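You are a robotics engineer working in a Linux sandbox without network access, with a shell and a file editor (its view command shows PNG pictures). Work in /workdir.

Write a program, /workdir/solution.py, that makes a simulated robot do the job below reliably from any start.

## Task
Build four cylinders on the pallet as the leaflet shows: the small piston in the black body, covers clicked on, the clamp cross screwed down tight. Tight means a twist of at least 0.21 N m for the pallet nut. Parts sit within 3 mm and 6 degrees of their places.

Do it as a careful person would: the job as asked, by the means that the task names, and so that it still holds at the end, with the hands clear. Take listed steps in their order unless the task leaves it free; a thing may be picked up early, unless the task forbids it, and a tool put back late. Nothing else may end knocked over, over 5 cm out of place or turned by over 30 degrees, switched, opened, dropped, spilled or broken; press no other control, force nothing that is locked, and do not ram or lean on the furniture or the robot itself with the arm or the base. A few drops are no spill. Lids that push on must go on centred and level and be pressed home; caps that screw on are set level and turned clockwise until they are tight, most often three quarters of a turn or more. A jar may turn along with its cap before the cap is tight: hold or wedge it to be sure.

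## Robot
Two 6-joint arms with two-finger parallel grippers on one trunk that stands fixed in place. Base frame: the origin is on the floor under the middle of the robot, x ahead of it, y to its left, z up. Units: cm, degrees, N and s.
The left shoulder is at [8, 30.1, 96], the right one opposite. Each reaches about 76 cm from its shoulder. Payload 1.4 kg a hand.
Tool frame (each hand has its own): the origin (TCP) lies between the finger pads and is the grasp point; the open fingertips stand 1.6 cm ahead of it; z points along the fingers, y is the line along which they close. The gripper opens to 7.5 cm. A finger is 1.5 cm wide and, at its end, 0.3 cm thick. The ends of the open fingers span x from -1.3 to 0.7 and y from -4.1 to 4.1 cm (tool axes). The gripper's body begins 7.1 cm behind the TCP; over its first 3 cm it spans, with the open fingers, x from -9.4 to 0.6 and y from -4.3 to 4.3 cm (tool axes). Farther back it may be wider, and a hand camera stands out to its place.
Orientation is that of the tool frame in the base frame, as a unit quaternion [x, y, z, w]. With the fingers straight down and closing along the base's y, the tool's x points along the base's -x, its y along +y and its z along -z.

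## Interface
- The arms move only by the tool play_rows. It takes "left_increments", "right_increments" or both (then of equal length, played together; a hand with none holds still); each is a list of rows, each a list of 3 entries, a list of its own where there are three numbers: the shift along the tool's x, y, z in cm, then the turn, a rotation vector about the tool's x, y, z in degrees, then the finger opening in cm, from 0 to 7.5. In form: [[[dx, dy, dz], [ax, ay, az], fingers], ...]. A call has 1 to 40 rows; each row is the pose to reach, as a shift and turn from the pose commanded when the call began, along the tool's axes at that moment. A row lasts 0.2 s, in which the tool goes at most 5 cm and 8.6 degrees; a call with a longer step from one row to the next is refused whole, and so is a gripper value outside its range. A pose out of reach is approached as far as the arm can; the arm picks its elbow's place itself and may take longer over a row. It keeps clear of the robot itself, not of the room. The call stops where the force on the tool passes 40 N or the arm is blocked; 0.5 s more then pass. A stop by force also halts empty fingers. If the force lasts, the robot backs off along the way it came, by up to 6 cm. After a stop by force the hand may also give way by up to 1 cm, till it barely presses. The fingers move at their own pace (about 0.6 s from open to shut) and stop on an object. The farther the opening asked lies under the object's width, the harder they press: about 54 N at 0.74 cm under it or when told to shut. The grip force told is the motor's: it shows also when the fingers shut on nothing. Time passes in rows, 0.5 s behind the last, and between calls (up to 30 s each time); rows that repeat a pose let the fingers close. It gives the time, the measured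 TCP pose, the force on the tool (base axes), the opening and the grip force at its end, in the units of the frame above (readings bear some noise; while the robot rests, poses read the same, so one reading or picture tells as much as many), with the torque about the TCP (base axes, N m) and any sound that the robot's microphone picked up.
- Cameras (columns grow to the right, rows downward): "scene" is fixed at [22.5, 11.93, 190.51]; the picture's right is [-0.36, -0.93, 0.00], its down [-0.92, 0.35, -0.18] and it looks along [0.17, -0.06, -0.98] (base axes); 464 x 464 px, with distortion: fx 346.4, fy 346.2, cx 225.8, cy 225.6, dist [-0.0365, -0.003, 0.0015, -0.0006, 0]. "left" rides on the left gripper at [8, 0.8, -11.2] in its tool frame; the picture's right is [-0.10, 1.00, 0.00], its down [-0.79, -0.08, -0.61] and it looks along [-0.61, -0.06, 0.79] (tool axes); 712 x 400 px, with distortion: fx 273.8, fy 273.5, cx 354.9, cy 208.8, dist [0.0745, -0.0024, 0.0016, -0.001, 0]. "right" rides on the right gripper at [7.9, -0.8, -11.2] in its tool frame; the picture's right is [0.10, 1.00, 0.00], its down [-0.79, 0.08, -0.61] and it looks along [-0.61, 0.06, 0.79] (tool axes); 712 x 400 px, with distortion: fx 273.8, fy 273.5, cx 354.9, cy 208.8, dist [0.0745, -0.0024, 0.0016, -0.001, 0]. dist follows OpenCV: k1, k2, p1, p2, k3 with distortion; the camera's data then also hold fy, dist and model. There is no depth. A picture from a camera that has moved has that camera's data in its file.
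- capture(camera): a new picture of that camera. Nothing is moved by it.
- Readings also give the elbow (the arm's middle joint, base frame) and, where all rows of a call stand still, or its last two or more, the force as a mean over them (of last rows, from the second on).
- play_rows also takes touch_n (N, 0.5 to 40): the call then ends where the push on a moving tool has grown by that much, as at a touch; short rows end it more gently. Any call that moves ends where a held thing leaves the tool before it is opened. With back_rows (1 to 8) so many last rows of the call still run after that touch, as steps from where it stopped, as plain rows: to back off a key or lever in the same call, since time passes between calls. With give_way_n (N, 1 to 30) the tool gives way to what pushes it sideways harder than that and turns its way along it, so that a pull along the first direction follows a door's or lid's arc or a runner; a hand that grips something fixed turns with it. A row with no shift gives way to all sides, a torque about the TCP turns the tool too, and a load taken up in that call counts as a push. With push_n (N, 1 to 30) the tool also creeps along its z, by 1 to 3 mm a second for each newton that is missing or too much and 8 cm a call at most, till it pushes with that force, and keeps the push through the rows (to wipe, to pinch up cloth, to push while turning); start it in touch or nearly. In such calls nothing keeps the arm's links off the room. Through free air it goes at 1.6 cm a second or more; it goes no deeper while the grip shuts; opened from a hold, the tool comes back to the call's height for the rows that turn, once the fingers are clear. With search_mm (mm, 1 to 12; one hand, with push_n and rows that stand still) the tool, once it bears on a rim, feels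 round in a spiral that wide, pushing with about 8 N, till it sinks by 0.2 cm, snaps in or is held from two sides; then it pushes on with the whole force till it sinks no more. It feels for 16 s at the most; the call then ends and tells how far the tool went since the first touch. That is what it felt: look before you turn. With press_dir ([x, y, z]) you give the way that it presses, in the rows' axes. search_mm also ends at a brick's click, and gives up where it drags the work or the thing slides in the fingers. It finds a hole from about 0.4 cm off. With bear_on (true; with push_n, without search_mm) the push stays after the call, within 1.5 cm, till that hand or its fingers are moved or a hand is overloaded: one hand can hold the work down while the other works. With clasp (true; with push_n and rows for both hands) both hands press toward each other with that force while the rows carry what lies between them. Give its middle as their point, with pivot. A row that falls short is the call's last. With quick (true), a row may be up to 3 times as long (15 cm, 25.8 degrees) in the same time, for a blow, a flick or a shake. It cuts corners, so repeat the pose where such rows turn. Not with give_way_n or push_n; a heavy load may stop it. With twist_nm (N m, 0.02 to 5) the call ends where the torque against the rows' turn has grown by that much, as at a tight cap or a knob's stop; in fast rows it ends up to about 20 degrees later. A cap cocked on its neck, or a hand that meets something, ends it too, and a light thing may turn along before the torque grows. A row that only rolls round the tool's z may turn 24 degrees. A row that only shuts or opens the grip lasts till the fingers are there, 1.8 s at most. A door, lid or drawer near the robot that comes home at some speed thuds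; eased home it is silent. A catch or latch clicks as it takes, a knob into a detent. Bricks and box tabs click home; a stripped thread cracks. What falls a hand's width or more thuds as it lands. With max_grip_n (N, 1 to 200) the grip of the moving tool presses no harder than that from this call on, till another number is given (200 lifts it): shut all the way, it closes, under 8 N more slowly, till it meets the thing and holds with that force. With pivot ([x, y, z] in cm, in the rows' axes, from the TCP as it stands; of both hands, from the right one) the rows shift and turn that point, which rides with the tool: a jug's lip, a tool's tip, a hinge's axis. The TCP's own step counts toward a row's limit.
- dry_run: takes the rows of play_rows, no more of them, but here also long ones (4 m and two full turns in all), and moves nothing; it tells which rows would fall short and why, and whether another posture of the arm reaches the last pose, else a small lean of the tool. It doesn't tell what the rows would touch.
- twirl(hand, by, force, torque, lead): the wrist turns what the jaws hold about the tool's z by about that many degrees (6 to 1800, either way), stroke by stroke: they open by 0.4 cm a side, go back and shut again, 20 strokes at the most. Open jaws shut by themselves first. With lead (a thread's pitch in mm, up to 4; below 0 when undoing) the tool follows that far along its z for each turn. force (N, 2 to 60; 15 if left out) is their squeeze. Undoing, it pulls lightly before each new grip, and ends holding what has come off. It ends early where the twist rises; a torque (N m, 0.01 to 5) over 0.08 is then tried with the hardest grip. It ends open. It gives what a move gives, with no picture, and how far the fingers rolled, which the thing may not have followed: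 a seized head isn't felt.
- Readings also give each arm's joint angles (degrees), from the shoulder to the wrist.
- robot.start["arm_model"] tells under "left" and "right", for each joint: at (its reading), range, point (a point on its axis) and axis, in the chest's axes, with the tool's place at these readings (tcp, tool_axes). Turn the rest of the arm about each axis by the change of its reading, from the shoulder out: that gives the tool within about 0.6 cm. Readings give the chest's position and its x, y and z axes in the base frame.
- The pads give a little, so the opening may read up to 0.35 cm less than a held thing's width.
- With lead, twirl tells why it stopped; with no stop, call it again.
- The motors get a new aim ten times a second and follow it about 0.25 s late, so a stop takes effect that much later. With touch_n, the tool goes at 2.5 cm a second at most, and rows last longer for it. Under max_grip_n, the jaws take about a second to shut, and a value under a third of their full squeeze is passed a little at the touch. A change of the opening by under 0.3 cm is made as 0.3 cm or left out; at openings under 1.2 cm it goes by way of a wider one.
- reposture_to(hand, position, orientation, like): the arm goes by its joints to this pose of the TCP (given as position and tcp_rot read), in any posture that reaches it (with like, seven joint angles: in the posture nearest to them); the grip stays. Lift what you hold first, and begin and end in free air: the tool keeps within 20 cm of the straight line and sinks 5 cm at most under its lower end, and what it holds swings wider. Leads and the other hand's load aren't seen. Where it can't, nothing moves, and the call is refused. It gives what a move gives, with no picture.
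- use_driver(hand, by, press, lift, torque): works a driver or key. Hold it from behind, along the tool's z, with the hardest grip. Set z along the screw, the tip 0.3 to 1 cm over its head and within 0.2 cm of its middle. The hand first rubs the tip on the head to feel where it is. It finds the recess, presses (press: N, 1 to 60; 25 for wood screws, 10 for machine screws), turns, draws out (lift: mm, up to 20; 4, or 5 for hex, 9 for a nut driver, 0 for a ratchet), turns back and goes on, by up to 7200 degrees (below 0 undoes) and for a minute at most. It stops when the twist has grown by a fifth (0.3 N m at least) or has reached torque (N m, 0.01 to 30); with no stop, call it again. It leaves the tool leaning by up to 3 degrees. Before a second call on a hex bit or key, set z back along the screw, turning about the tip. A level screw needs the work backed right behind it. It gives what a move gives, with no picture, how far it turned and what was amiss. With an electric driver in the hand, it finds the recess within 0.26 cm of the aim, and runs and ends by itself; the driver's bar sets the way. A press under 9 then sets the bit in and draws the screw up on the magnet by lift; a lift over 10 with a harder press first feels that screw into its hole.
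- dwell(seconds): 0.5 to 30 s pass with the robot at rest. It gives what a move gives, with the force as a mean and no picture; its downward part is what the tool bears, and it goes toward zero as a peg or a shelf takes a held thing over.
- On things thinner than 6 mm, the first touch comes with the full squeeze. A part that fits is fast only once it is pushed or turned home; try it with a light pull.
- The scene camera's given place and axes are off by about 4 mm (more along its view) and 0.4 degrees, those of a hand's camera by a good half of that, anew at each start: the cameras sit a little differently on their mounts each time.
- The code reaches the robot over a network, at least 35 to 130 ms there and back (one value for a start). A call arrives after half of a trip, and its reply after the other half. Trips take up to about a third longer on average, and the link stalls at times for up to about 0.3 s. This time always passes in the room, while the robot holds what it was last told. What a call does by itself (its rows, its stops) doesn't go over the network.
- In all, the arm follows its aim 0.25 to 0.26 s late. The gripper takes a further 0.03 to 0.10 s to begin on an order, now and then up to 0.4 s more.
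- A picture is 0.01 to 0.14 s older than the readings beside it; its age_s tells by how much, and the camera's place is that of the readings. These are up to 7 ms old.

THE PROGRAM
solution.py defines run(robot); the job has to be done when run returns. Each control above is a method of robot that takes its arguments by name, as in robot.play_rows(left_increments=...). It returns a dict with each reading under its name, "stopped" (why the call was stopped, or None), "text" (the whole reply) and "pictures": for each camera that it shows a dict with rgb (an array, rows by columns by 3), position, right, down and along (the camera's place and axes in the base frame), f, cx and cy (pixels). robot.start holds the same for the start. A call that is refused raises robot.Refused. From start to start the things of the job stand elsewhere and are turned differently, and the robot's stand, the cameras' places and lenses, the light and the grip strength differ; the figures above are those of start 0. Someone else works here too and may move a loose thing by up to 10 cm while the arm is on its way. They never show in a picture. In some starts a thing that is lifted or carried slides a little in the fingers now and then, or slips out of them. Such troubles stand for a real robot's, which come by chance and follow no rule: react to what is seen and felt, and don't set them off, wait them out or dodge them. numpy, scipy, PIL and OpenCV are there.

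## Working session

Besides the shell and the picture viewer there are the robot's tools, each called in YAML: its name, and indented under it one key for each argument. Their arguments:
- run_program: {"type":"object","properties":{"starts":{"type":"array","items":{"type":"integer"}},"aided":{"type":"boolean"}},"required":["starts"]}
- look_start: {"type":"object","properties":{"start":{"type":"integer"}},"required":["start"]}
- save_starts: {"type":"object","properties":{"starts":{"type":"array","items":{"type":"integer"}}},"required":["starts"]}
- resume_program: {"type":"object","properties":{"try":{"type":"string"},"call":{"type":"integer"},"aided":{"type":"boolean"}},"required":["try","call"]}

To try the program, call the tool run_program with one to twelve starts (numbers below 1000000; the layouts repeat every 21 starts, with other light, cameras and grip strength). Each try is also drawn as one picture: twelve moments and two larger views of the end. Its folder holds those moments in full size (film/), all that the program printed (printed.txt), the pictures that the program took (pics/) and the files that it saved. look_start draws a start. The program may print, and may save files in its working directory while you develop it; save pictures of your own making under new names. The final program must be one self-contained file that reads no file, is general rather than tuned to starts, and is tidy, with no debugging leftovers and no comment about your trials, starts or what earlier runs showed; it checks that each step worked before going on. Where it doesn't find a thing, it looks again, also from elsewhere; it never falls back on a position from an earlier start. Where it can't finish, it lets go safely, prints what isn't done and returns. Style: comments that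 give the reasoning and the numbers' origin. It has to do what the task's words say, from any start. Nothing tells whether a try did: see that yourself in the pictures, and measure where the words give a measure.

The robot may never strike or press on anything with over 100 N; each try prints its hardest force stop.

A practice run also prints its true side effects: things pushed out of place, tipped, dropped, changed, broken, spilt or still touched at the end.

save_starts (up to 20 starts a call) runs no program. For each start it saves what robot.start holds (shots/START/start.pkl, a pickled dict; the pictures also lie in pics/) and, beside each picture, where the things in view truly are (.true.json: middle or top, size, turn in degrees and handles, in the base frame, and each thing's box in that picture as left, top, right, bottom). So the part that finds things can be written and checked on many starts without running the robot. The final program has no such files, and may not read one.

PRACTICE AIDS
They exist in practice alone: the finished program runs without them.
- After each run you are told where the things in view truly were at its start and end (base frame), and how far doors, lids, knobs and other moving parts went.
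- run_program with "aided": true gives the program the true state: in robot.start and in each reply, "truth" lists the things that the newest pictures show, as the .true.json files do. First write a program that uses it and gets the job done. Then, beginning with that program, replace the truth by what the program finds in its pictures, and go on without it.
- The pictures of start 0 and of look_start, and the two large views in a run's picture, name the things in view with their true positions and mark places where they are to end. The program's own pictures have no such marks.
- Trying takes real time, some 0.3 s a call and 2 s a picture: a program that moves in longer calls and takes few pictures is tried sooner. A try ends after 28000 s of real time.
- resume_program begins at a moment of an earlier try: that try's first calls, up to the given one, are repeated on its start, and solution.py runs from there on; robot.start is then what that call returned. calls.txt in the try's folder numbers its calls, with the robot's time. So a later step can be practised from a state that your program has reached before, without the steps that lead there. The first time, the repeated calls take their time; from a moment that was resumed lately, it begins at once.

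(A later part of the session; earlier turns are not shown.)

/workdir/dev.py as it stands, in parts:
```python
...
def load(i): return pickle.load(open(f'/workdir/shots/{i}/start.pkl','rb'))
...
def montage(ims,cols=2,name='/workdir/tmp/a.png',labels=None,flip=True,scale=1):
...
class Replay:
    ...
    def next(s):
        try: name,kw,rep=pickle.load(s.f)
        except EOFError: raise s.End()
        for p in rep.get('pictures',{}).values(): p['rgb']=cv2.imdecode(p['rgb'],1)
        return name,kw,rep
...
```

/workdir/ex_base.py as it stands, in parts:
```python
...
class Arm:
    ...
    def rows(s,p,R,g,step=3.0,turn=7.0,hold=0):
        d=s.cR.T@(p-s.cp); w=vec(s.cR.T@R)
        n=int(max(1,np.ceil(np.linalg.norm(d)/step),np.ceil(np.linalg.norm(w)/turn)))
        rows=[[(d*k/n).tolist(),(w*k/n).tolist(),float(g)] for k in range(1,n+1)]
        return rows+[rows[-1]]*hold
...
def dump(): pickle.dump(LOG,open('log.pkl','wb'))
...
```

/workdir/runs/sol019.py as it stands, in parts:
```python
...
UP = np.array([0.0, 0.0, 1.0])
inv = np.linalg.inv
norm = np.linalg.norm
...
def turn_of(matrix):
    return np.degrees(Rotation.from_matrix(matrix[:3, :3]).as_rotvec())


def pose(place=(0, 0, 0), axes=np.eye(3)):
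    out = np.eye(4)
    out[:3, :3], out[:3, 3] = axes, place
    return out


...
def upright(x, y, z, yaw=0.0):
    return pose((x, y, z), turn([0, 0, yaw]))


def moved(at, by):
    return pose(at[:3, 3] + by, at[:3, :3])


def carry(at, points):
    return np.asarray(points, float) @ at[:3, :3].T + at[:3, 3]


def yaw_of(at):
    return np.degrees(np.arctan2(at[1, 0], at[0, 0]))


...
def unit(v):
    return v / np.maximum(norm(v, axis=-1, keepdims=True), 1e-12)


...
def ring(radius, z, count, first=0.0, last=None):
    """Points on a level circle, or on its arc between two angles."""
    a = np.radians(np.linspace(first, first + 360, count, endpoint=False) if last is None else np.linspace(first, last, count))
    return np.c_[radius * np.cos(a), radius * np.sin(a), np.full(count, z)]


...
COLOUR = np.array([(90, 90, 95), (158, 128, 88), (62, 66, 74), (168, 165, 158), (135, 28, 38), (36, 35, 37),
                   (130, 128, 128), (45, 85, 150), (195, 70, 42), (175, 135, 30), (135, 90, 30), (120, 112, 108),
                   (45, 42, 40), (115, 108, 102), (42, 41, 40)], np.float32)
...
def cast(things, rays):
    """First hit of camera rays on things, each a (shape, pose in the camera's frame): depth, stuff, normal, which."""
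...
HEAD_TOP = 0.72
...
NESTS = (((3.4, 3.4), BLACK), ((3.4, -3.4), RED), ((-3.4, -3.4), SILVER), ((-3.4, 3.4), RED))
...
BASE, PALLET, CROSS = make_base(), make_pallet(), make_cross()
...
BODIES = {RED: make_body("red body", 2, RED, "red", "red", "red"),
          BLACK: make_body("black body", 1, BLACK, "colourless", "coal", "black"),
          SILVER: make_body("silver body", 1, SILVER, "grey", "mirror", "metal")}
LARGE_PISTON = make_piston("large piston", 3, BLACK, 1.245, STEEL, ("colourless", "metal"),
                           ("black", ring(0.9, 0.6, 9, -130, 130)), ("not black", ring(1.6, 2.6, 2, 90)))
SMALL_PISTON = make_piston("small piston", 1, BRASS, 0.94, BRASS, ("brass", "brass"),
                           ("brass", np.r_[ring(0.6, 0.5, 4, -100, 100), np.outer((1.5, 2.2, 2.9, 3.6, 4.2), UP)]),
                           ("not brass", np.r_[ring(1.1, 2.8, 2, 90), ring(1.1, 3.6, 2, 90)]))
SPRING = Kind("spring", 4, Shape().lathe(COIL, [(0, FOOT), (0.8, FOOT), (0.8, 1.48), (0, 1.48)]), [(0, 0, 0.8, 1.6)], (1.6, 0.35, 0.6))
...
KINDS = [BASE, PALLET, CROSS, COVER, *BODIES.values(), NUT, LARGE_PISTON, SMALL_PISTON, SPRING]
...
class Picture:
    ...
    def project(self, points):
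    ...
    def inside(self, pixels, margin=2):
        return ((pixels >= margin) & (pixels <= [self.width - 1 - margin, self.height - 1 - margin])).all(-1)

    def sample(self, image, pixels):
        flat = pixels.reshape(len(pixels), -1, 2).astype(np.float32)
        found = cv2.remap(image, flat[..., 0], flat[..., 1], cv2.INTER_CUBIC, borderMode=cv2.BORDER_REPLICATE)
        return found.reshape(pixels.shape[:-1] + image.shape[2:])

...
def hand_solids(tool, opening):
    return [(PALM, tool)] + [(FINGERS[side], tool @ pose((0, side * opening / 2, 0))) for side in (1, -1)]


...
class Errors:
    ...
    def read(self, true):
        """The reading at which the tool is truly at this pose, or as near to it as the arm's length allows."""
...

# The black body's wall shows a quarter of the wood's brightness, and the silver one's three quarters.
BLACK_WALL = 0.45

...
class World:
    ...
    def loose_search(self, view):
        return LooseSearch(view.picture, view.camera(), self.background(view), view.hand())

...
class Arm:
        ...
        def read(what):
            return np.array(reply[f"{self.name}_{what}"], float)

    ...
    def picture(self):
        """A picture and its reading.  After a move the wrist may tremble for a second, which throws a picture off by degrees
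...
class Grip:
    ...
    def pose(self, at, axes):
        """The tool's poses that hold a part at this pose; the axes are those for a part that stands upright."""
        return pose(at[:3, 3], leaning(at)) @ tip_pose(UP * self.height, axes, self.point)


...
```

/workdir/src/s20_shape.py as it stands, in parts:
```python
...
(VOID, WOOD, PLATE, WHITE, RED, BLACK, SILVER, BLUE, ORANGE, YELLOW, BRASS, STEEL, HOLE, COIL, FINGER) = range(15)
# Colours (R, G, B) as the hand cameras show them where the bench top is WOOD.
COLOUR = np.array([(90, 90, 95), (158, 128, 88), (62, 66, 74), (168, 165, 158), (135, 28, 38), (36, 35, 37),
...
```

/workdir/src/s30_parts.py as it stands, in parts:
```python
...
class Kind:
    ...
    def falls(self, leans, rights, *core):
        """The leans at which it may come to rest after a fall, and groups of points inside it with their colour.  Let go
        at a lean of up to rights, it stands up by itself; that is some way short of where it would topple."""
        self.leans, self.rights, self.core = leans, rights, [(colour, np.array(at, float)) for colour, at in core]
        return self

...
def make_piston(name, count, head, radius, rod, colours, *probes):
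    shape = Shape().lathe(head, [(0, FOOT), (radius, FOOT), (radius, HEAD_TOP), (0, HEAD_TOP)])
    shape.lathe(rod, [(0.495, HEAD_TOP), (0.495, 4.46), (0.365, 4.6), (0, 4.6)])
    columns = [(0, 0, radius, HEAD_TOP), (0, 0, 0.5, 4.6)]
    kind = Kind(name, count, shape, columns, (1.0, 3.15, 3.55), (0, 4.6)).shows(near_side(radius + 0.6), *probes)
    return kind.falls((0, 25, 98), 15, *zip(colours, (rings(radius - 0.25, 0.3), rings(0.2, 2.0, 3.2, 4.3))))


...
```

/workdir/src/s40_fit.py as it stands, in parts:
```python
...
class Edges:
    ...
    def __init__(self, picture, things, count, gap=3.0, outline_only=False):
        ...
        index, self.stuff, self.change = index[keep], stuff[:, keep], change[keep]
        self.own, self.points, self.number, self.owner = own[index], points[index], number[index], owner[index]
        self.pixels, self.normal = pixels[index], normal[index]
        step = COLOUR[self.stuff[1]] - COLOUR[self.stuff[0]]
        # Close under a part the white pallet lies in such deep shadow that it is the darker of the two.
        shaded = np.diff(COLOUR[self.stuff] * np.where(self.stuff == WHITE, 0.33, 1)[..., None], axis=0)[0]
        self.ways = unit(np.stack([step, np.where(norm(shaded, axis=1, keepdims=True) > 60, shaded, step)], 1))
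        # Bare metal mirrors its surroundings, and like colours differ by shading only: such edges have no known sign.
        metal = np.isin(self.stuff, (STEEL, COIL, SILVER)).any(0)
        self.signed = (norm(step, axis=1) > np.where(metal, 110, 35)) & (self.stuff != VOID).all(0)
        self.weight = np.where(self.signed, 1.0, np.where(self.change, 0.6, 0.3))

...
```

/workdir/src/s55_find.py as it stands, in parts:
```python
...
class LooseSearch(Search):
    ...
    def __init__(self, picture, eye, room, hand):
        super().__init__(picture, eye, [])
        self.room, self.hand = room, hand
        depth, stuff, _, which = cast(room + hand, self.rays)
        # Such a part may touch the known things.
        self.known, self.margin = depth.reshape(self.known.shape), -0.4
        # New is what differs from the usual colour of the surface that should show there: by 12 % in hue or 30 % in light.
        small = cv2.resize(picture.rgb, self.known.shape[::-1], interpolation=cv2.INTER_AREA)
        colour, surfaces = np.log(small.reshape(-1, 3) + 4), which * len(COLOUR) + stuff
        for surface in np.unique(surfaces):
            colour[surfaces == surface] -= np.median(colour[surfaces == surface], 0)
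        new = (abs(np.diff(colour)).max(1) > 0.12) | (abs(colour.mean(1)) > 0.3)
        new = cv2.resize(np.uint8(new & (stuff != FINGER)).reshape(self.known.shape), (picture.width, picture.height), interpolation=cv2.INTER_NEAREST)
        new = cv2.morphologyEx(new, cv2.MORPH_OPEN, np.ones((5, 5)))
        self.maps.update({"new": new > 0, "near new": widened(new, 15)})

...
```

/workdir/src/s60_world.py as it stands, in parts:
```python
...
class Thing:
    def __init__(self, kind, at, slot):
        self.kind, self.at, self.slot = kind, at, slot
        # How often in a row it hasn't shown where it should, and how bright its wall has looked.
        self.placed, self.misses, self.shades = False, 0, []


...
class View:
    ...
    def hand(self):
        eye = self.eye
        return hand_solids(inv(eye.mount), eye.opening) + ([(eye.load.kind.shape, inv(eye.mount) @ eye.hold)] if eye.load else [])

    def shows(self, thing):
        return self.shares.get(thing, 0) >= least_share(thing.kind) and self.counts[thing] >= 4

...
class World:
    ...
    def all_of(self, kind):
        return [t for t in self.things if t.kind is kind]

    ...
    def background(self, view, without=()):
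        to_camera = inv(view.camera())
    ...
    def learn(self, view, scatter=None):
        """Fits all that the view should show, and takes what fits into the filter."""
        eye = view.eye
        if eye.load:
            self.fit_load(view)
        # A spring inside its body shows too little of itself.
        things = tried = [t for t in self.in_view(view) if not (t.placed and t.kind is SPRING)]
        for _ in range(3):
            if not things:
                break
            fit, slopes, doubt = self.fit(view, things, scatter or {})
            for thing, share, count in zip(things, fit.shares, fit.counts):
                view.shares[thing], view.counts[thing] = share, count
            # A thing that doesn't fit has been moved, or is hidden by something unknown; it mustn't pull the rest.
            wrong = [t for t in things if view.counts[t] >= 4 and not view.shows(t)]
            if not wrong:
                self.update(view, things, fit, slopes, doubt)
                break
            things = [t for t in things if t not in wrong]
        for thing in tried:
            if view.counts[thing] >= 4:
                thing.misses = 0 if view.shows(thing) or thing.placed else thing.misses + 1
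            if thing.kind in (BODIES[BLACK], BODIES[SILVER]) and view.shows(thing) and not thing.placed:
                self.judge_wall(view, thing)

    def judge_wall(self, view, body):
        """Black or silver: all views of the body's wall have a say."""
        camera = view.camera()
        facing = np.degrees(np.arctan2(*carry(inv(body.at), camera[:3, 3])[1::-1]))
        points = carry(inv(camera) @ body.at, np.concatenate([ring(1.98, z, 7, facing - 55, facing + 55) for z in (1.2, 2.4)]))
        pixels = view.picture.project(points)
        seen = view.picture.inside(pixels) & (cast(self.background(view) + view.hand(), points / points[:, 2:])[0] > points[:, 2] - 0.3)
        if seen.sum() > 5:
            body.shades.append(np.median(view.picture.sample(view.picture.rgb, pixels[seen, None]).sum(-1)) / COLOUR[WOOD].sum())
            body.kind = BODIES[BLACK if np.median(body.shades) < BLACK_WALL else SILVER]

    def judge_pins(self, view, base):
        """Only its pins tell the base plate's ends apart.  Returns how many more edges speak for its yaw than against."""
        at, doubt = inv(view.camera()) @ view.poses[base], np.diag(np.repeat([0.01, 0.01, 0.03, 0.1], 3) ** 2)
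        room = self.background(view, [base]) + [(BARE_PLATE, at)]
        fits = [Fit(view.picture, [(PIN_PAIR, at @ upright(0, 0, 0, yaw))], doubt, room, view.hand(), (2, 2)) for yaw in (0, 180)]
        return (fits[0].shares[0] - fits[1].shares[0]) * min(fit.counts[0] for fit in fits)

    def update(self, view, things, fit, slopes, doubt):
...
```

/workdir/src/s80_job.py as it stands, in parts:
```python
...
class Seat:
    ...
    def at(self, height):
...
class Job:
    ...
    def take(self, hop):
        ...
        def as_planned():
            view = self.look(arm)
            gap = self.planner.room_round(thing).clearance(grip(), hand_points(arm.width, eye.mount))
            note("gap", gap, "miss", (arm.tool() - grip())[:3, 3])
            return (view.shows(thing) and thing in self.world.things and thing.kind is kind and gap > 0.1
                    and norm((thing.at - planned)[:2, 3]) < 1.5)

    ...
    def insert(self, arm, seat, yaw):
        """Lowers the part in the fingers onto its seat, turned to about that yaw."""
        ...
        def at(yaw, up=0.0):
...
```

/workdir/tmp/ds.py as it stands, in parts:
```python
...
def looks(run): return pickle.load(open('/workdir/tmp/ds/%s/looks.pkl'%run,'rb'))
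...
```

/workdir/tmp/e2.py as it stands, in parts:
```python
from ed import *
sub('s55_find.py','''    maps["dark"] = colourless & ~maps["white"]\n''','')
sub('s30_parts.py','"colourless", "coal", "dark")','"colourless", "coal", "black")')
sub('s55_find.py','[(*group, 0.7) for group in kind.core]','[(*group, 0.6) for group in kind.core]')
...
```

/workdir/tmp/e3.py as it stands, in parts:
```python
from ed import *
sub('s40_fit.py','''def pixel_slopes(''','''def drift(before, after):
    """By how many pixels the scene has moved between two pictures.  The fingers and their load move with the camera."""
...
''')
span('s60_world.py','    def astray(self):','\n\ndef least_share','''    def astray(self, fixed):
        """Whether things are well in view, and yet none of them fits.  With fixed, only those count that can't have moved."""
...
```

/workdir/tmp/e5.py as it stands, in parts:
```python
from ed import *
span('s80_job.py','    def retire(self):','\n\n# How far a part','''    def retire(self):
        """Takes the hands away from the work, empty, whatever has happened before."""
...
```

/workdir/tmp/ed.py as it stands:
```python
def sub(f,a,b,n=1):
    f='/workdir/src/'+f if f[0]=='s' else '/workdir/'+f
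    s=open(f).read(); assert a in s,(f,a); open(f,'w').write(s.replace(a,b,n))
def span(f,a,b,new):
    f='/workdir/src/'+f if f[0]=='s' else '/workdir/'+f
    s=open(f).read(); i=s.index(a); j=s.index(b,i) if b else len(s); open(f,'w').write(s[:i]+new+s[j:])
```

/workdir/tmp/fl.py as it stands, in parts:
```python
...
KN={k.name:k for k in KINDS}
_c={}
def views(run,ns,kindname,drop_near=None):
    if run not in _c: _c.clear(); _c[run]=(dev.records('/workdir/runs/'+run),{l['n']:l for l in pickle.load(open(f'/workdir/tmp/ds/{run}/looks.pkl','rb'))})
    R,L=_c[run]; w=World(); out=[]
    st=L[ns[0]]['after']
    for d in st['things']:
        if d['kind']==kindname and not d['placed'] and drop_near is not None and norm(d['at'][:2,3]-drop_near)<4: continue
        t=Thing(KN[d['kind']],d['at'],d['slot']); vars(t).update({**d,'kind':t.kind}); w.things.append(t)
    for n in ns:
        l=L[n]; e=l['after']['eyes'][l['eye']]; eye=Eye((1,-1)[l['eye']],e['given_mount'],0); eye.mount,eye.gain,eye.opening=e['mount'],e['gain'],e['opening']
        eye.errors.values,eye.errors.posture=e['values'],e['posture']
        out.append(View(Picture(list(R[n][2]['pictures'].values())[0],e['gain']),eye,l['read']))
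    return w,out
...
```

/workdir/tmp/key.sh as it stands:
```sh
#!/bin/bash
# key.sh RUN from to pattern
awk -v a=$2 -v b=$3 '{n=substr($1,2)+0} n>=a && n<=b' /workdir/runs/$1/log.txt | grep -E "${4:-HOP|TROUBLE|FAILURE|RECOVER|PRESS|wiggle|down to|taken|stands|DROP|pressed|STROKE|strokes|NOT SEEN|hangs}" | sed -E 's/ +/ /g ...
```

```bash
cd /workdir; cp -r src old/src_ctx8; cd tmp; cat > e1.py <<'EOF'
from ed import *
sub('s60_world.py','''            if thing.kind in (BODIES[BLACK], BODIES[SILVER]) and view.shows(thing) and not thing.placed:
                self.judge_wall(view, thing)
''','''            if view.shows(thing) and not thing.placed:
                self.judge_shades(view, thing)
''')
span('s60_world.py','    def judge_wall(','    def judge_pins(','''    def shade(self, view, at, radius, heights):
        """How much brighter than black an upright round wall looks: a list of one number, or of none if it is hidden."""
        camera = view.camera()
        facing = np.degrees(np.arctan2(*carry(inv(at), camera[:3, 3])[1::-1]))
        points = carry(inv(camera) @ at, np.concatenate([ring(radius, z, 7, facing - 55, facing + 55) for z in heights]))
        pixels = view.picture.project(points)
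        seen = view.picture.inside(pixels) & (cast(self.background(view) + view.hand(), points / points[:, 2:])[0] > points[:, 2] - 0.3)
        if seen.sum() < 6:
            return []
        return [np.median(view.picture.sample(view.picture.rgb, pixels[seen, None]).sum(-1)) / COLOUR[WOOD].sum() - BLACK_WALL]

    def judge_shades(self, view, thing):
        """Black or silver: that tells two bodies apart, and the pallet's ends.  All views have a say."""
        if thing.kind in (BODIES[BLACK], BODIES[SILVER]):
            thing.shades += self.shade(view, thing.at, 1.98, (1.2, 2.4))
            if thing.shades:
                thing.kind = BODIES[BLACK if np.median(thing.shades) < 0 else SILVER]
        elif thing.kind is PALLET:
            thing.shades += [shade if stuff == SILVER else -shade for spot, stuff in NESTS if stuff != RED
                             for shade in self.shade(view, thing.at @ pose((*spot, 0)), 2.45, (1.1, 1.3))]
            if sum(thing.shades) < 0:
                thing.at, thing.shades = thing.at @ upright(0, 0, 0, 180), [-shade for shade in thing.shades]

''')
sub('s60_world.py','and how bright its wall has looked.','and how bright its walls have looked.')
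sub('s80_job.py','''                    and norm((thing.at - planned)[:2, 3]) < 1.5)''','''                    and norm((thing.at - planned)[:2, 3]) < 1.5 and norm(turn_of(inv(planned) @ thing.at)) < 20)''')
EOF
python e1.py; cat > sv3.py <<'EOF'
import sys; sys.path.insert(0,'/workdir/tmp')
import sv,numpy as np,dev
S=sv.S; globals().update({k:v for k,v in S.items() if not k.startswith('__')})
def survey(run):
    R=dev.Replay('/workdir/runs/'+run); caps=[]; last=R.start; prev=None
    while True:
        n,k,rep=R.next()
        if n=='capture':
            if prev=='capture' or (caps and k['camera']==caps[-1][2] and np.allclose(last[k['camera']+'_position'],caps[-1][0][k['camera']+'_position'],atol=.5)): caps[-1]=(last,rep,k['camera'])
            elif len(caps)==12: break
            else: caps.append((last,rep,k['camera']))
        else: last=rep
        prev=n
    class F:
        Refused=KeyError; start=R.start; k=0
        def play_rows(s,**kw): return {**caps[min(s.k,11)][0],'stopped':None,'text':''}
        def capture(s,camera): s.k+=1; return caps[s.k-1][1]
    job=Job(F())
    for a in job.arms: a.checks=-99
    job.survey(); return job
if __name__=='__main__':
  for run in sys.argv[1:]:
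    job=survey(run); W=job.world
    print(run,'yaw %.0f'%yaw_of(W.all_of(PALLET)[0].at),np.round(W.all_of(PALLET)[0].shades,2),[(k.name, len(W.all_of(k))) for k in KINDS if len(W.all_of(k)) != k.count],flush=True)
EOF
ls ../runs | grep -E '^01[2-9]_' | tr '\n' ' '; (python sv3.py 019_start43 019_start42 019_start44 019_start45 019_start46 016_start26 016_start28 016_start30 > a.txt &  python sv3.py 016_start34 016_start35 016_start36 016_start37 016_start38 016_start39 016_start40 016_start41 > b.txt; wait); cat a.txt b.txt
```

```text
012_start0 012_start1 012_start2 012_start3 012_start4 012_start6 012_start7 012_start8 013_start1 013_start2 013_start3 013_start6 014_start1 014_start10 014_start11 014_start12 014_start13 014_start14 014_start15 014_start2 014_start6 014_start7 014_start8 014_start9 015_start5 016_start26 016_start28 016_start30 016_start31 016_start34 016_start35 016_start36 016_start37 016_start38 016_start39 016_start40 016_start41 017_start13 017_start28 017_start31 017_start34 018_start1 018_start31 019_start31 019_start42 019_start43 019_start44 019_start45 019_start46 019_start43 yaw 93 [ 0.4  0.1 -0.  -0.   0.3  0.   0.3  0.4  0.4] []
019_start42 yaw 16 [0.1 0.4] []
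019_start44 yaw -128 [] []
019_start45 yaw -8 [ 0.   0.1  0.4 -0. ] []
019_start46 yaw 105 [-0.   0.4 -0.1  0.4] []
016_start26 yaw -92 [ 0.1  0.5  0.   0.5 -0.1  0.4] []
016_start28 yaw -127 [0.1 0.4] [('spring', 5)]
016_start30 yaw -105 [0.1 0.4 0.1 0.4] []
016_start34 yaw 156 [-0.1  0.5] []
016_start35 yaw 178 [-0.1  0.4  0.1  0.4  0.3  0.1] []
016_start36 yaw -2 [0.  0.5] []
016_start37 yaw -101 [ 0.1  0.5  0.1  0.4  0.1  0.5  0.1 -0.1] []
016_start38 yaw 116 [0.1 0.1 0.4 0.4] [('cover', 3)]
016_start39 yaw 89 [ 0.4 -0.   0.4 -0.1  0.1  0.5] []
016_start40 yaw -56 [0.1 0.5 0.1 0.5] []
016_start41 yaw 80 [] [('spring', 5)]
```

```bash
cd /workdir/tmp; cat > e1.py <<'EOF'
from ed import *
sub('s60_world.py','''"""How much brighter than black an upright round wall looks: a list''','''"""How bright an upright round wall looks against the wood: a list''')
sub('s60_world.py',' / COLOUR[WOOD].sum() - BLACK_WALL]',' / COLOUR[WOOD].sum()]')
sub('s60_world.py','np.median(thing.shades) < 0 else','np.median(thing.shades) < BLACK_WALL else')
sub('s60_world.py','[shade if stuff == SILVER else -shade for spot','[(shade - BLACK_RING) * (1 if stuff == SILVER else -1) for spot')
sub('s55_find.py','''# The black body's wall shows a quarter of the wood's brightness, and the silver one's three quarters.
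BLACK_WALL = 0.45''','''# The black body's wall shows a quarter of the wood's brightness, and the silver one's three quarters.  The pallet's
# low rings blur with its white, and show 0.45 and 0.9.
BLACK_WALL, BLACK_RING = 0.45, 0.66''')
EOF
python e1.py; cd ..; (time timeout 570 python tmp/dump.py 019_start43 /workdir/runs/sol019.py) 2>&1 | tail -5; sed -n 80,120p dev.py
```

```text
019_start43 394

real	4m20.190s
user	6m10.891s
sys	0m3.999s
            s.n+=1
            if s.n>s.upto: raise s.End()
            n,k,rep=s.next()
            if n!=name: print('replay diverges at',s.n,name,n); raise s.End()
            if 'refused' in rep: raise s.Refused(rep['refused'])
            s.t=rep.get('t',s.t); return rep
        return call
def records(folder):
    r=Replay(folder); out=[('start',{},r.start)]
    try:
        while 1: out.append(r.next())
    except r.End: return out
def looks(folder,ns,cols=2,crop=None,scale=.5,name='/workdir/tmp/a.png'):
    ims=[cv2.imread('%s/look/%04d.jpg'%(folder,n))[:,:,::-1] for n in ns]
    if crop: ims=[i[crop[0]:crop[1],crop[2]:crop[3]] for i in ims]
    montage([cv2.resize(i,None,fx=scale,fy=scale,interpolation=cv2.INTER_AREA if scale<1 else cv2.INTER_CUBIC) for i in ims],cols,name,ns,flip=False)
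def scatter(panels,cols,xl,yl,size=220,name='/workdir/tmp/a.png'):
    ims=[]
    for title,X,Y,C in panels:
        im=np.full((size,size,3),255,np.uint8); f=lambda x,y:(int((x-xl[0])/(xl[1]-xl[0])*(size-1)),int((yl[1]-y)/(yl[1]-yl[0])*(size-1)))
        for y in np.arange(np.ceil(yl[0]*2)/2,yl[1],.5): cv2.line(im,f(xl[0],y),f(xl[1],y),(200,200,200) if y else (0,0,0))
        cv2.line(im,f(0,yl[0]),f(0,yl[1]),(0,0,0)); cv2.rectangle(im,(0,0),(size-1,size-1),(0,0,0))
        for x,y,c in zip(X,Y,C): cv2.circle(im,f(x,y),1,[(220,0,0),(0,150,0),(0,0,255)][c],-1)
        cv2.putText(im,title,(4,14),0,.45,(0,0,0)); ims.append(im)
    montage(ims,cols,name,flip=False)
```

```bash
cd /workdir/tmp; cat > sp1.py <<'EOF'
from fl import *
def coils(picture, at, solids):
    facing = np.degrees(np.arctan2(*inv(at)[1::-1, 3]))
    own = np.concatenate([ring(0.7, z, 7, facing + side - 40, facing + side + 40) for z in np.linspace(0.25, 1.3, 12) for side in (0, 180)])
    points = carry(at, own); pixels = picture.project(points)
    along = unit(picture.project(carry(at, own + 0.01 * np.cross(UP, own))) - pixels)
    seen = picture.inside(pixels) & (cast(solids, points / points[:, 2:])[0] > points[:, 2])
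    if seen.sum()<8: return 0,0,0
    grey = picture.rgb.mean(2)
    slopes = [(picture.sample(grey, pixels[seen, None] + 0.5 * way[seen, None]) - picture.sample(grey, pixels[seen, None] - 0.5 * way[seen, None])) for way in (along[:, ::-1] * [1, -1], along)]
    a, b = [np.mean(abs(s)) for s in slopes]
    return a, b, seen.mean()
def solids(w,v,wo):
    return w.background(v,wo)+hand_solids(inv(v.eye.mount), v.eye.opening)
if __name__=='__main__':
  run=sys.argv[1]
  L=pickle.load(open(f'/workdir/tmp/ds/{run}/looks.pkl','rb')); rows=[]
  for l in L[12:]:
    st=l['after']; e=st['eyes'][l['eye']]
    if not any(d['kind']=='large piston' and d['placed'] for d in st['things']): continue
    if any(d['kind']=='cover' and d['placed'] for d in st['things']): break
    w,(v,)=views(run,[l['n']],'x'); tc=inv(v.camera())
    for i,t in enumerate(w.things):
        if t.kind is SPRING and i==e['load']: tag,at='hand',inv(v.eye.mount)@e['hold']
        elif t.kind is SPRING: tag,at=('bore' if t.placed else 'free'),tc@t.at
        elif t.kind in (LARGE_PISTON,SMALL_PISTON) and t.placed and not any(s.kind is SPRING and s.placed and norm((s.at-t.at)[:2,3])<1 for s in w.things): tag,at='empty',tc@moved(t.at,UP*HEAD_TOP)
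        else: continue
        d=norm(at[:3,3])
        if d>34 or at[2,3]<3: continue
        wo=[s for s in w.things if s.kind is SPRING]
        a,b,n=coils(v.picture,at,solids(w,v,wo))
        if n: rows.append((tag,d,a,b,n,l['n']))
  pickle.dump(rows,open(f'/workdir/tmp/sp_{run}.pkl','wb'))
  for tag in ('free','hand','bore','empty'):
    for lo,hi in ((0,18),(18,22),(22,27),(27,34)):
        R=np.array([r[1:] for r in rows if r[0]==tag and lo<=r[1]<hi])
        if len(R): print(tag,lo,len(R),'a',np.percentile(R[:,1],[0,10,50,90,100]).round(1),'ratio',np.percentile(R[:,1]/R[:,2],[0,10,50,90,100]).round(1),'seen',np.percentile(R[:,3],[10,50,90]).round(2))
EOF
python sp1.py 019_start43 > a.txt & python sp1.py 012_start3 > b.txt; wait; cat a.txt; echo; cat b.txt
```

```text
free 0 36 a [ 2.3  3.4  9.4 14.7 16. ] ratio [0.4 0.8 2.9 4.1 4.9] seen [0.7 1.  1. ]
free 18 13 a [ 2.8  3.9  7.5 15.  16.3] ratio [0.6 0.8 1.8 3.9 4. ] seen [0.38 0.86 1.  ]
free 22 5 a [ 7.3  8.2 11.2 12.6 12.6] ratio [1.3 1.6 2.5 2.8 2.9] seen [0.91 1.   1.  ]
free 27 4 a [ 5.3  5.6 10.9 15.6 15.6] ratio [1.3 1.6 2.4 2.7 2.8] seen [0.18 0.68 1.  ]
hand 0 18 a [ 3.2  3.5 12.3 14.7 15.5] ratio [0.4 0.5 2.4 2.7 4. ] seen [1. 1. 1.]
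bore 0 4 a [ 2.4  3.   5.4  9.7 11.1] ratio [0.4 0.6 1.2 2.8 3.4] seen [0.06 0.09 0.15]
bore 18 7 a [ 3.8  4.5  6.  15.2 22.5] ratio [0.7 0.7 1.4 3.3 4.3] seen [0.06 0.11 0.26]
bore 22 17 a [ 3.6  6.7 10.3 13.7 17.9] ratio [1.1 1.4 2.  3.  3.9] seen [0.07 0.11 0.41]
bore 27 22 a [ 4.5  5.4  8.9 12.4 18.8] ratio [0.8 1.  1.7 2.8 3.4] seen [0.09 0.21 0.34]
empty 0 5 a [0.9 1.  1.4 4.7 5.6] ratio [0.9 1.  1.1 2.7 2.7] seen [0.09 0.1  0.19]
empty 18 9 a [ 2.8  2.8  3.6  9.2 11. ] ratio [2.2 2.3 2.8 3.7 4.2] seen [0.09 0.19 0.24]
empty 22 3 a [ 5.2 11.3 35.7 37.8 38.4] ratio [2.2 2.6 4.2 4.4 4.4] seen [0.06 0.1  0.21]
empty 27 12 a [ 5.4  6.   7.9 18.6 20.7] ratio [2.9 3.  3.7 5.5 8.6] seen [0.05 0.17 0.25]
Traceback (most recent call last):
  File "/workdir/tmp/sp1.py", line 22, in <module>
    w,(v,)=views(run,[l['n']],'x'); tc=inv(v.camera())
           ~~~~~^^^^^^^^^^^^^^^^^^
  File "/workdir/tmp/fl.py", line 17, in views
    out.append(View(Picture(list(R[n][2]['pictures'].values())[0],e['gain']),eye,l['read']))
                                                                                 ~^^^^^^^^
KeyError: 'read'
```

```bash
cd /workdir/tmp; python - <<'EOF'
import pickle
R=pickle.load(open('sp_019_start43.pkl','rb'))
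print([(r[0][0],r[5],round(r[1]),round(r[2]/r[3],1),round(r[4],1)) for r in R if r[0] in('free','hand') and r[2]/r[3]<2.0])
EOF
sed -i "s/l\['read'\]))/l.get('read') if 'read' in l else reading_of(R,n,l)))/" fl.py; cat >> /tmp/x.txt <<'EOF'
EOF
python - <<'EOF'
s=open('/workdir/tmp/fl.py').read()
s=s.replace("def views(","""def reading_of(R,n,l):
    nm=('left','right')[l['eye']]
    while R[n][0]=='capture': n-=1
    r=R[n][2]; return pose(np.array(r[nm+'_position'],float),Rotation.from_quat(r[nm+'_tcp_rot']).as_matrix())
def views(""",1)
open('/workdir/tmp/fl.py','w').write(s)
EOF
for r in 012_start3 012_start0; do python sp1.py $r | grep -E "free|hand" > $r.txt & done; wait; cat 012_start3.txt 012_start0.txt;  for r in 014_start11 012_start6; do python sp1.py $r | grep -E "free|hand" > $r.txt & done; wait; cat 014_start11.txt 012_start6.txt; rm 01*.txt
```

```text
[('f', 638, 33, np.float32(1.3), np.float64(0.1)), ('f', 659, 26, np.float32(1.9), np.float64(1.0)), ('f', 729, 19, np.float32(1.8), np.float64(0.3)), ('f', 754, 18, np.float32(1.1), np.float64(0.7)), ('f', 758, 15, np.float32(1.0), np.float64(0.7)), ('f', 764, 14, np.float32(1.5), np.float64(0.1)), ('f', 772, 14, np.float32(1.1), np.float64(0.9)), ('f', 775, 14, np.float32(1.3), np.float64(0.9)), ('f', 779, 14, np.float32(1.0), np.float64(0.9)), ('f', 782, 14, np.float32(1.2), np.float64(0.9)), ('f', 791, 14, np.float32(1.1), np.float64(0.9)), ('h', 803, 15, np.float32(1.9), np.float64(1.0)), ('f', 803, 19, np.float32(1.8), np.float64(0.9)), ('f', 806, 18, np.float32(1.9), np.float64(0.9)), ('f', 813, 18, np.float32(1.7), np.float64(0.9)), ('f', 825, 15, np.float32(1.0), np.float64(0.7)), ('h', 828, 15, np.float32(1.4), np.float64(1.0)), ('f', 828, 14, np.float32(0.7), np.float64(0.7)), ('f', 835, 15, np.float32(0.7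), np.float64(0.7)), ('f', 837, 27, np.float32(1.3), np.float64(0.9)), ('f', 839, 19, np.float32(1.2), np.float64(0.7)), ('f', 845, 15, np.float32(1.0), np.float64(0.7)), ('f', 852, 18, np.float32(0.6), np.float64(1.0)), ('f', 857, 15, np.float32(0.4), np.float64(1.0)), ('h', 860, 16, np.float32(0.5), np.float64(1.0)), ('h', 862, 16, np.float32(0.4), np.float64(1.0)), ('h', 865, 16, np.float32(0.8), np.float64(1.0)), ('f', 884, 18, np.float32(0.7), np.float64(0.8)), ('f', 887, 15, np.float32(0.4), np.float64(0.9)), ('h', 891, 15, np.float32(0.5), np.float64(1.0)), ('h', 893, 16, np.float32(0.6), np.float64(1.0)), ('h', 896, 16, np.float32(0.8), np.float64(1.0))]
free 0 10 a [ 4.6  6.8  9.1 10.8 11.3] ratio [1.9 2.1 2.3 3.2 3.4] seen [0.77 1.   1.  ]
free 18 5 a [6.4 6.5 8.3 9.  9.2] ratio [1.7 1.7 1.8 2.1 2.2] seen [1. 1. 1.]
free 22 4 a [7.2 7.5 8.1 8.5 8.6] ratio [1.8 1.8 1.9 1.9 1.9] seen [1. 1. 1.]
free 27 17 a [3.2 4.6 6.5 7.6 8.9] ratio [0.6 0.8 1.2 1.6 1.7] seen [0.41 1.   1.  ]
hand 0 18 a [ 4.6  5.5  8.4 11.2 11.7] ratio [1.7 1.8 2.5 2.8 3.5] seen [1. 1. 1.]
free 0 10 a [ 6.6  8.1 10.  19.7 19.7] ratio [2.  2.4 2.8 3.4 3.5] seen [0.97 1.   1.  ]
free 18 10 a [10.3 10.6 13.  20.8 22.3] ratio [2.  2.4 2.7 3.8 4.8] seen [0.46 1.   1.  ]
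free 22 6 a [ 7.7  8.9 12.  15.8 17.1] ratio [2.  2.  2.5 3.6 3.6] seen [0.86 1.   1.  ]
free 27 3 a [6.9 6.9 6.9 7.2 7.3] ratio [1.  1.  1.1 1.3 1.4] seen [1. 1. 1.]
hand 0 14 a [ 6.6  6.7 11.9 17.9 19.6] ratio [1.7 1.8 2.7 4.2 4.4] seen [1. 1. 1.]
free 0 8 a [6.8 7.3 8.8 9.5 9.9] ratio [2.5 2.5 2.8 3.3 3.5] seen [1. 1. 1.]
free 18 3 a [6.  6.6 8.8 8.8 8.8] ratio [2.4 2.5 2.9 3.  3.1] seen [1. 1. 1.]
free 22 5 a [7.7 7.7 7.7 8.5 8.5] ratio [1.3 1.4 1.6 1.7 1.7] seen [1. 1. 1.]
free 27 22 a [5.7 5.8 7.9 8.9 9.8] ratio [0.9 1.1 1.3 1.6 1.9] seen [0.68 1.   1.  ]
hand 0 16 a [ 6.9  8.3 10.  14.1 14.1] ratio [2.3 2.4 2.6 3.3 3.3] seen [1. 1. 1.]
```

```bash
cd /workdir/tmp; cat > e1.py <<'EOF'
from ed import *
sub('s30_parts.py','kind.falls((0, 25, 98), 15,','kind.falls((0, 25, 60, 80, 98, 115), 15,')
sub('s55_find.py','''        new = (abs(np.diff(colour)).max(1) > 0.12) | (abs(colour.mean(1)) > 0.3)
''','''        new = (abs(np.diff(colour)).max(1) > 0.12) | (abs(colour.mean(1)) > 0.3) & ~np.isin(stuff, METALS)
''')
sub('s55_find.py','''by 12 % in hue or 30 % in light.
''','''by 12 % in hue or 30 % in light.
        # Metal may show any light.
''')
sub('s20_shape.py','''# Colours (R, G, B)''','''METALS = (STEEL, COIL, SILVER)
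# Colours (R, G, B)''')
sub('s40_fit.py','np.isin(self.stuff, (STEEL, COIL, SILVER))','np.isin(self.stuff, METALS)')
EOF
python e1.py; cat > pc.py <<'EOF'
from fl import *
def note(*a): print('   ',*[round(float(x),2) if isinstance(x,(float,np.floating)) else x for x in a],end='')
S['note']=note
PC=[('019_start42',(214,217,220),'small piston',(43.3,-1.8)),('019_start44',(252,254,256),'small piston',(56.7,-18.9)),('019_start31',(294,297,300),'large piston',(55.3,-10.5)),
('019_start45',(261,263,265),'large piston',(51.4,-9.6)),('019_start46',(306,),'large piston',(35.7,-16.6)),('019_start43',(748,750,752),'spring',(43.3,3.3))]
if __name__=='__main__':
  for run in sorted({c[0] for c in PC}):
    L=pickle.load(open(f'/workdir/tmp/ds/{run}/looks.pkl','rb'))
    import subprocess
    print(run); print(subprocess.run(f"./key.sh {run} 0 {760 if '43' in run else 335} 'FORCED|FALLEN|loose [0-9]|Pinch' 120 | head -24",shell=True,capture_output=True,text=True).stdout)
EOF
python pc.py
```

```text
019_start31
[284 263] FORCED DROP small piston 8 10 45
[294 274] loose 3 .6785714285714286 22.4 7.0
[294 274] FALLEN? small piston [56.64 -9.23 75.61] lean 25
[300 282] loose 1 .70703125 51.1 4.75
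[300 282] FALLEN small piston [57.6 -10.82 73.76] lean 26

019_start42
[204 214] FORCED DROP small piston 14 16 45
[214 228] loose 9 .975 40.0 4.25
[214 228] FALLEN? small piston [43.29 -1.84 75.13] lean 98
[220 235] loose 3 .9166666666666666 132.0 5.5
[220 235] FALLEN small piston [43.28 -1.83 75.09] lean 97

019_start43
[324 387] loose 10 .9551724137931035 522.0 98.25
[324 387] FALLEN? pallet [57.31 25.95 73.95] lean 0
[328 396] loose 11 .9153584510727371 1528.7 177.5
[328 396] FALLEN pallet [57.34 26.02 74.] lean 0
[496 594] FORCED DROP large piston 18 20 30
[506 607] loose 5 .8083067092651758 62.5 .0
[506 607] FALLEN? large piston [37.74 -2.69 75.09] lean 100
[512 616] loose 2 .8392156862745098 153.0 -2.5
[512 616] FALLEN large piston [37.79 -2.73 75.42] lean 102
[512 616] HOP large piston [37.79 -2.73] left cost 32.0 tilt 30 yaw -40 Pinch lean 102 to 102 [33.5 22.94 75.4] False
[566 708] loose 1 .6598360655737706 48.8 -2.25
[566 708] FALLEN? large piston [33.62 23.06 75.42] lean 101
[570 714] loose 2 .9652173913043481 138.0 -5.5
[570 714] FALLEN large piston [33.62 23.03 75.37] lean 101
[570 714] HOP large piston [33.62 23.03] left cost 11.7 tilt 30 yaw -15 Pinch lean 101 to 11 [43.68 21.09 74.21] False
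[629 781] FORCED DROP small piston 7 18 0
[636 793] loose 2 .9019607843137255 51.0 5.0
[636 793] FALLEN? small piston [44.96 10.49 75.29] lean 99
[640 799] loose 1 .7862068965517242 145.0 8.0
[640 799] FALLEN small piston [44.98 10.47 75.17] lean 98
[640 799] HOP small piston [44.98 10.47] right cost 9.5 tilt 50 yaw 75 Pinch lean 98 to 3 [30.9 -19.22 74.03] False
[739 919] FORCED DROP spring 7 15 45
[748 930] loose 5 .8404255319148933 18.8 .0
[748 930] FALLEN? spring [55.27 1.77 80.37] lean 93

019_start44
[240 246] FORCED DROP small piston 10 16 0
[246 254] loose 3 .6818181818181818 44.0 2.25
[246 254] FALLEN? small piston [58.29 -19.85 75.04] lean 106
[252 265] loose 2 .6590909090909091 44.0 .5
[252 265] FALLEN? small piston [53.82 -18.51 75.11] lean 86
[256 272] loose 1 .6788321167883211 137.0 2.25
[256 272] FALLEN small piston [53.87 -18.54 75.05] lean 86
[256 272] HOP small piston [53.87 -18.54] right cost 35.1 tilt 30 yaw -15 Pinch lean 86 to 96 [41.38 -23.64 75.39] False
[266 286] HOP small piston [53.83 -18.46] right cost 30.7 tilt 35 yaw -15 Pinch lean 86 to 101 [41.43 -23.63 75.69] Fals
[275 298] HOP small piston [53.8 -18.47] right cost 31.0 tilt 40 yaw -20 Pinch lean 86 to 101 [41.42 -23.63 75.7] False
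[279 306] HOP small piston [53.83 -18.55] right cost 30.2 tilt 25 yaw -20 Pinch lean 86 to 91 [41.36 -23.64 75.03] False
[289 319] HOP small piston [53.88 -18.55] right cost 30.2 tilt 25 yaw -20 Pinch lean 86 to 91 [41.36 -23.64 75.03] False
[299 332] HOP small piston [53.88 -18.56] right cost 30.2 tilt 25 yaw -20 Pinch lean 86 to 91 [42.36 -23.64 75.03] False
[309 346] HOP small piston [53.89 -18.54] right cost 30.2 tilt 25 yaw -20 Pinch lean 86 to 91 [42.36 -23.64 75.03] False
[318 358] HOP small piston [53.89 -18.55] right cost 30.2 tilt 25 yaw -20 Pinch lean 86 to 91 [42.36 -23.64 75.03] False
[326 369] HOP small piston [53.93 -18.55] right cost 30.2 tilt 25 yaw -20 Pinch lean 86 to 91 [42.36 -23.64 75.02] False
[334 380] HOP small piston [53.9 -18.55] right cost 30.2 tilt 25 yaw -20 Pinch lean 86 to 91 [42.36 -23.64 75.02] False

019_start45
[237 210] FORCED DROP small piston 13 16 30
[261 242] loose 1 .6666666666666666 51.0 4.75
[261 242] FALLEN? small piston [51.4 -11.37 74.57] lean 28
[270 256] loose 1 .6666666666666666 27.0 .0
[270 256] FALLEN? small piston [51.18 -11.41 75.18] lean 98
[283 273] loose 1 .6666666666666666 21.0 4.0
[283 273] FALLEN? small piston [51.57 -10.81 74.66] lean 28
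[298 292] loose 4 .7142857142857143 21.0 1.5
[298 292] FALLEN? small piston [50.18 -9.58 75.96] lean 99
[308 306] loose 3 .8 30.0 -.25
[308 306] FALLEN? small piston [50.94 -10.76 74.91] lean 96
[328 327] loose 1 .6666666666666666 18.0 .0
[328 327] FALLEN? small piston [30.03 56.67 74.32] lean 25

019_start46
[253 273] FORCED DROP large piston 12 22 45
[261 284] loose 2 .6839826839826842 46.2 -.5
[261 284] FALLEN? large piston [49.77 -6.5 74.25] lean 9
[267 292] loose 5 .9619651347068148 126.2 .25
[267 292] FALLEN large piston [48.85 -7.03 75.46] lean 102
[267 292] HOP large piston [48.85 -7.03] right cost 30.0 tilt 20 yaw 30 Pinch lean 102 to 102 [33.72 -17.53 75.42] False
```

```bash
cd /workdir/tmp; cat > pc.py <<'EOF'
from fl import *
def note(*a): print('   ',*[round(float(x),2) if isinstance(x,(float,np.floating)) else x for x in a],end='')
S['note']=note
PC=[('019_start42',(214,217,220),'small piston',(45.3,-1.8)),('019_start44',(252,254,256),'small piston',(56.3,-18.9)),('019_start31',(294,297,300),'small piston',(55.3,-10.5)),
('019_start45',(261,263,265),'small piston',(51.4,-9.6)),('019_start46',(306,),'large piston',(35.7,-16.6)),('019_start46',(261,264,267),'large piston',(50,-7)),
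('019_start43',(506,509,512),'large piston',(38,-2)),('019_start43',(566,568,570),'large piston',(35,22)),('019_start43',(636,638,640),'small piston',(45,10.5)),
('019_start43',(748,750,752),'spring',(43.3,3.3))]
def get(i):
    run,ns,name,place=PC[i]
    L=[l['n'] for l in pickle.load(open(f'/workdir/tmp/ds/{run}/looks.pkl','rb'))]
    k=L.index(ns[0]); ns=L[k:k+len(ns)]
    w,V=views(run,ns,name,np.array(place)); return w,V,KN[name],np.array(place)
if __name__=='__main__':
  ims=[];lab=[]
  for i in range(len(PC)):
    w,V,kind,place=get(i)
    for v in V:
        u=v.picture.project(carry(inv(v.camera()),np.array([*place,75.5]))).astype(int)
        s=w.loose_search(v); im=(255*(v.picture.raw/255.)**.7).astype(np.uint8)
        for c in cv2.findContours(s.maps['new'].astype(np.uint8),cv2.RETR_LIST,cv2.CHAIN_APPROX_NONE)[0]: im[c[::2,0,1],c[::2,0,0]]=(0,255,0)
        im=np.pad(im,((100,100),(100,100),(0,0)))[u[1]+55:u[1]+145,u[0]+55:u[0]+145]
        if im.size: ims.append(cv2.resize(im,(180,180),interpolation=cv2.INTER_CUBIC)); lab.append(i)
  dev.montage(ims,7,labels=lab)
EOF
python pc.py
```

```text
(no output)
```

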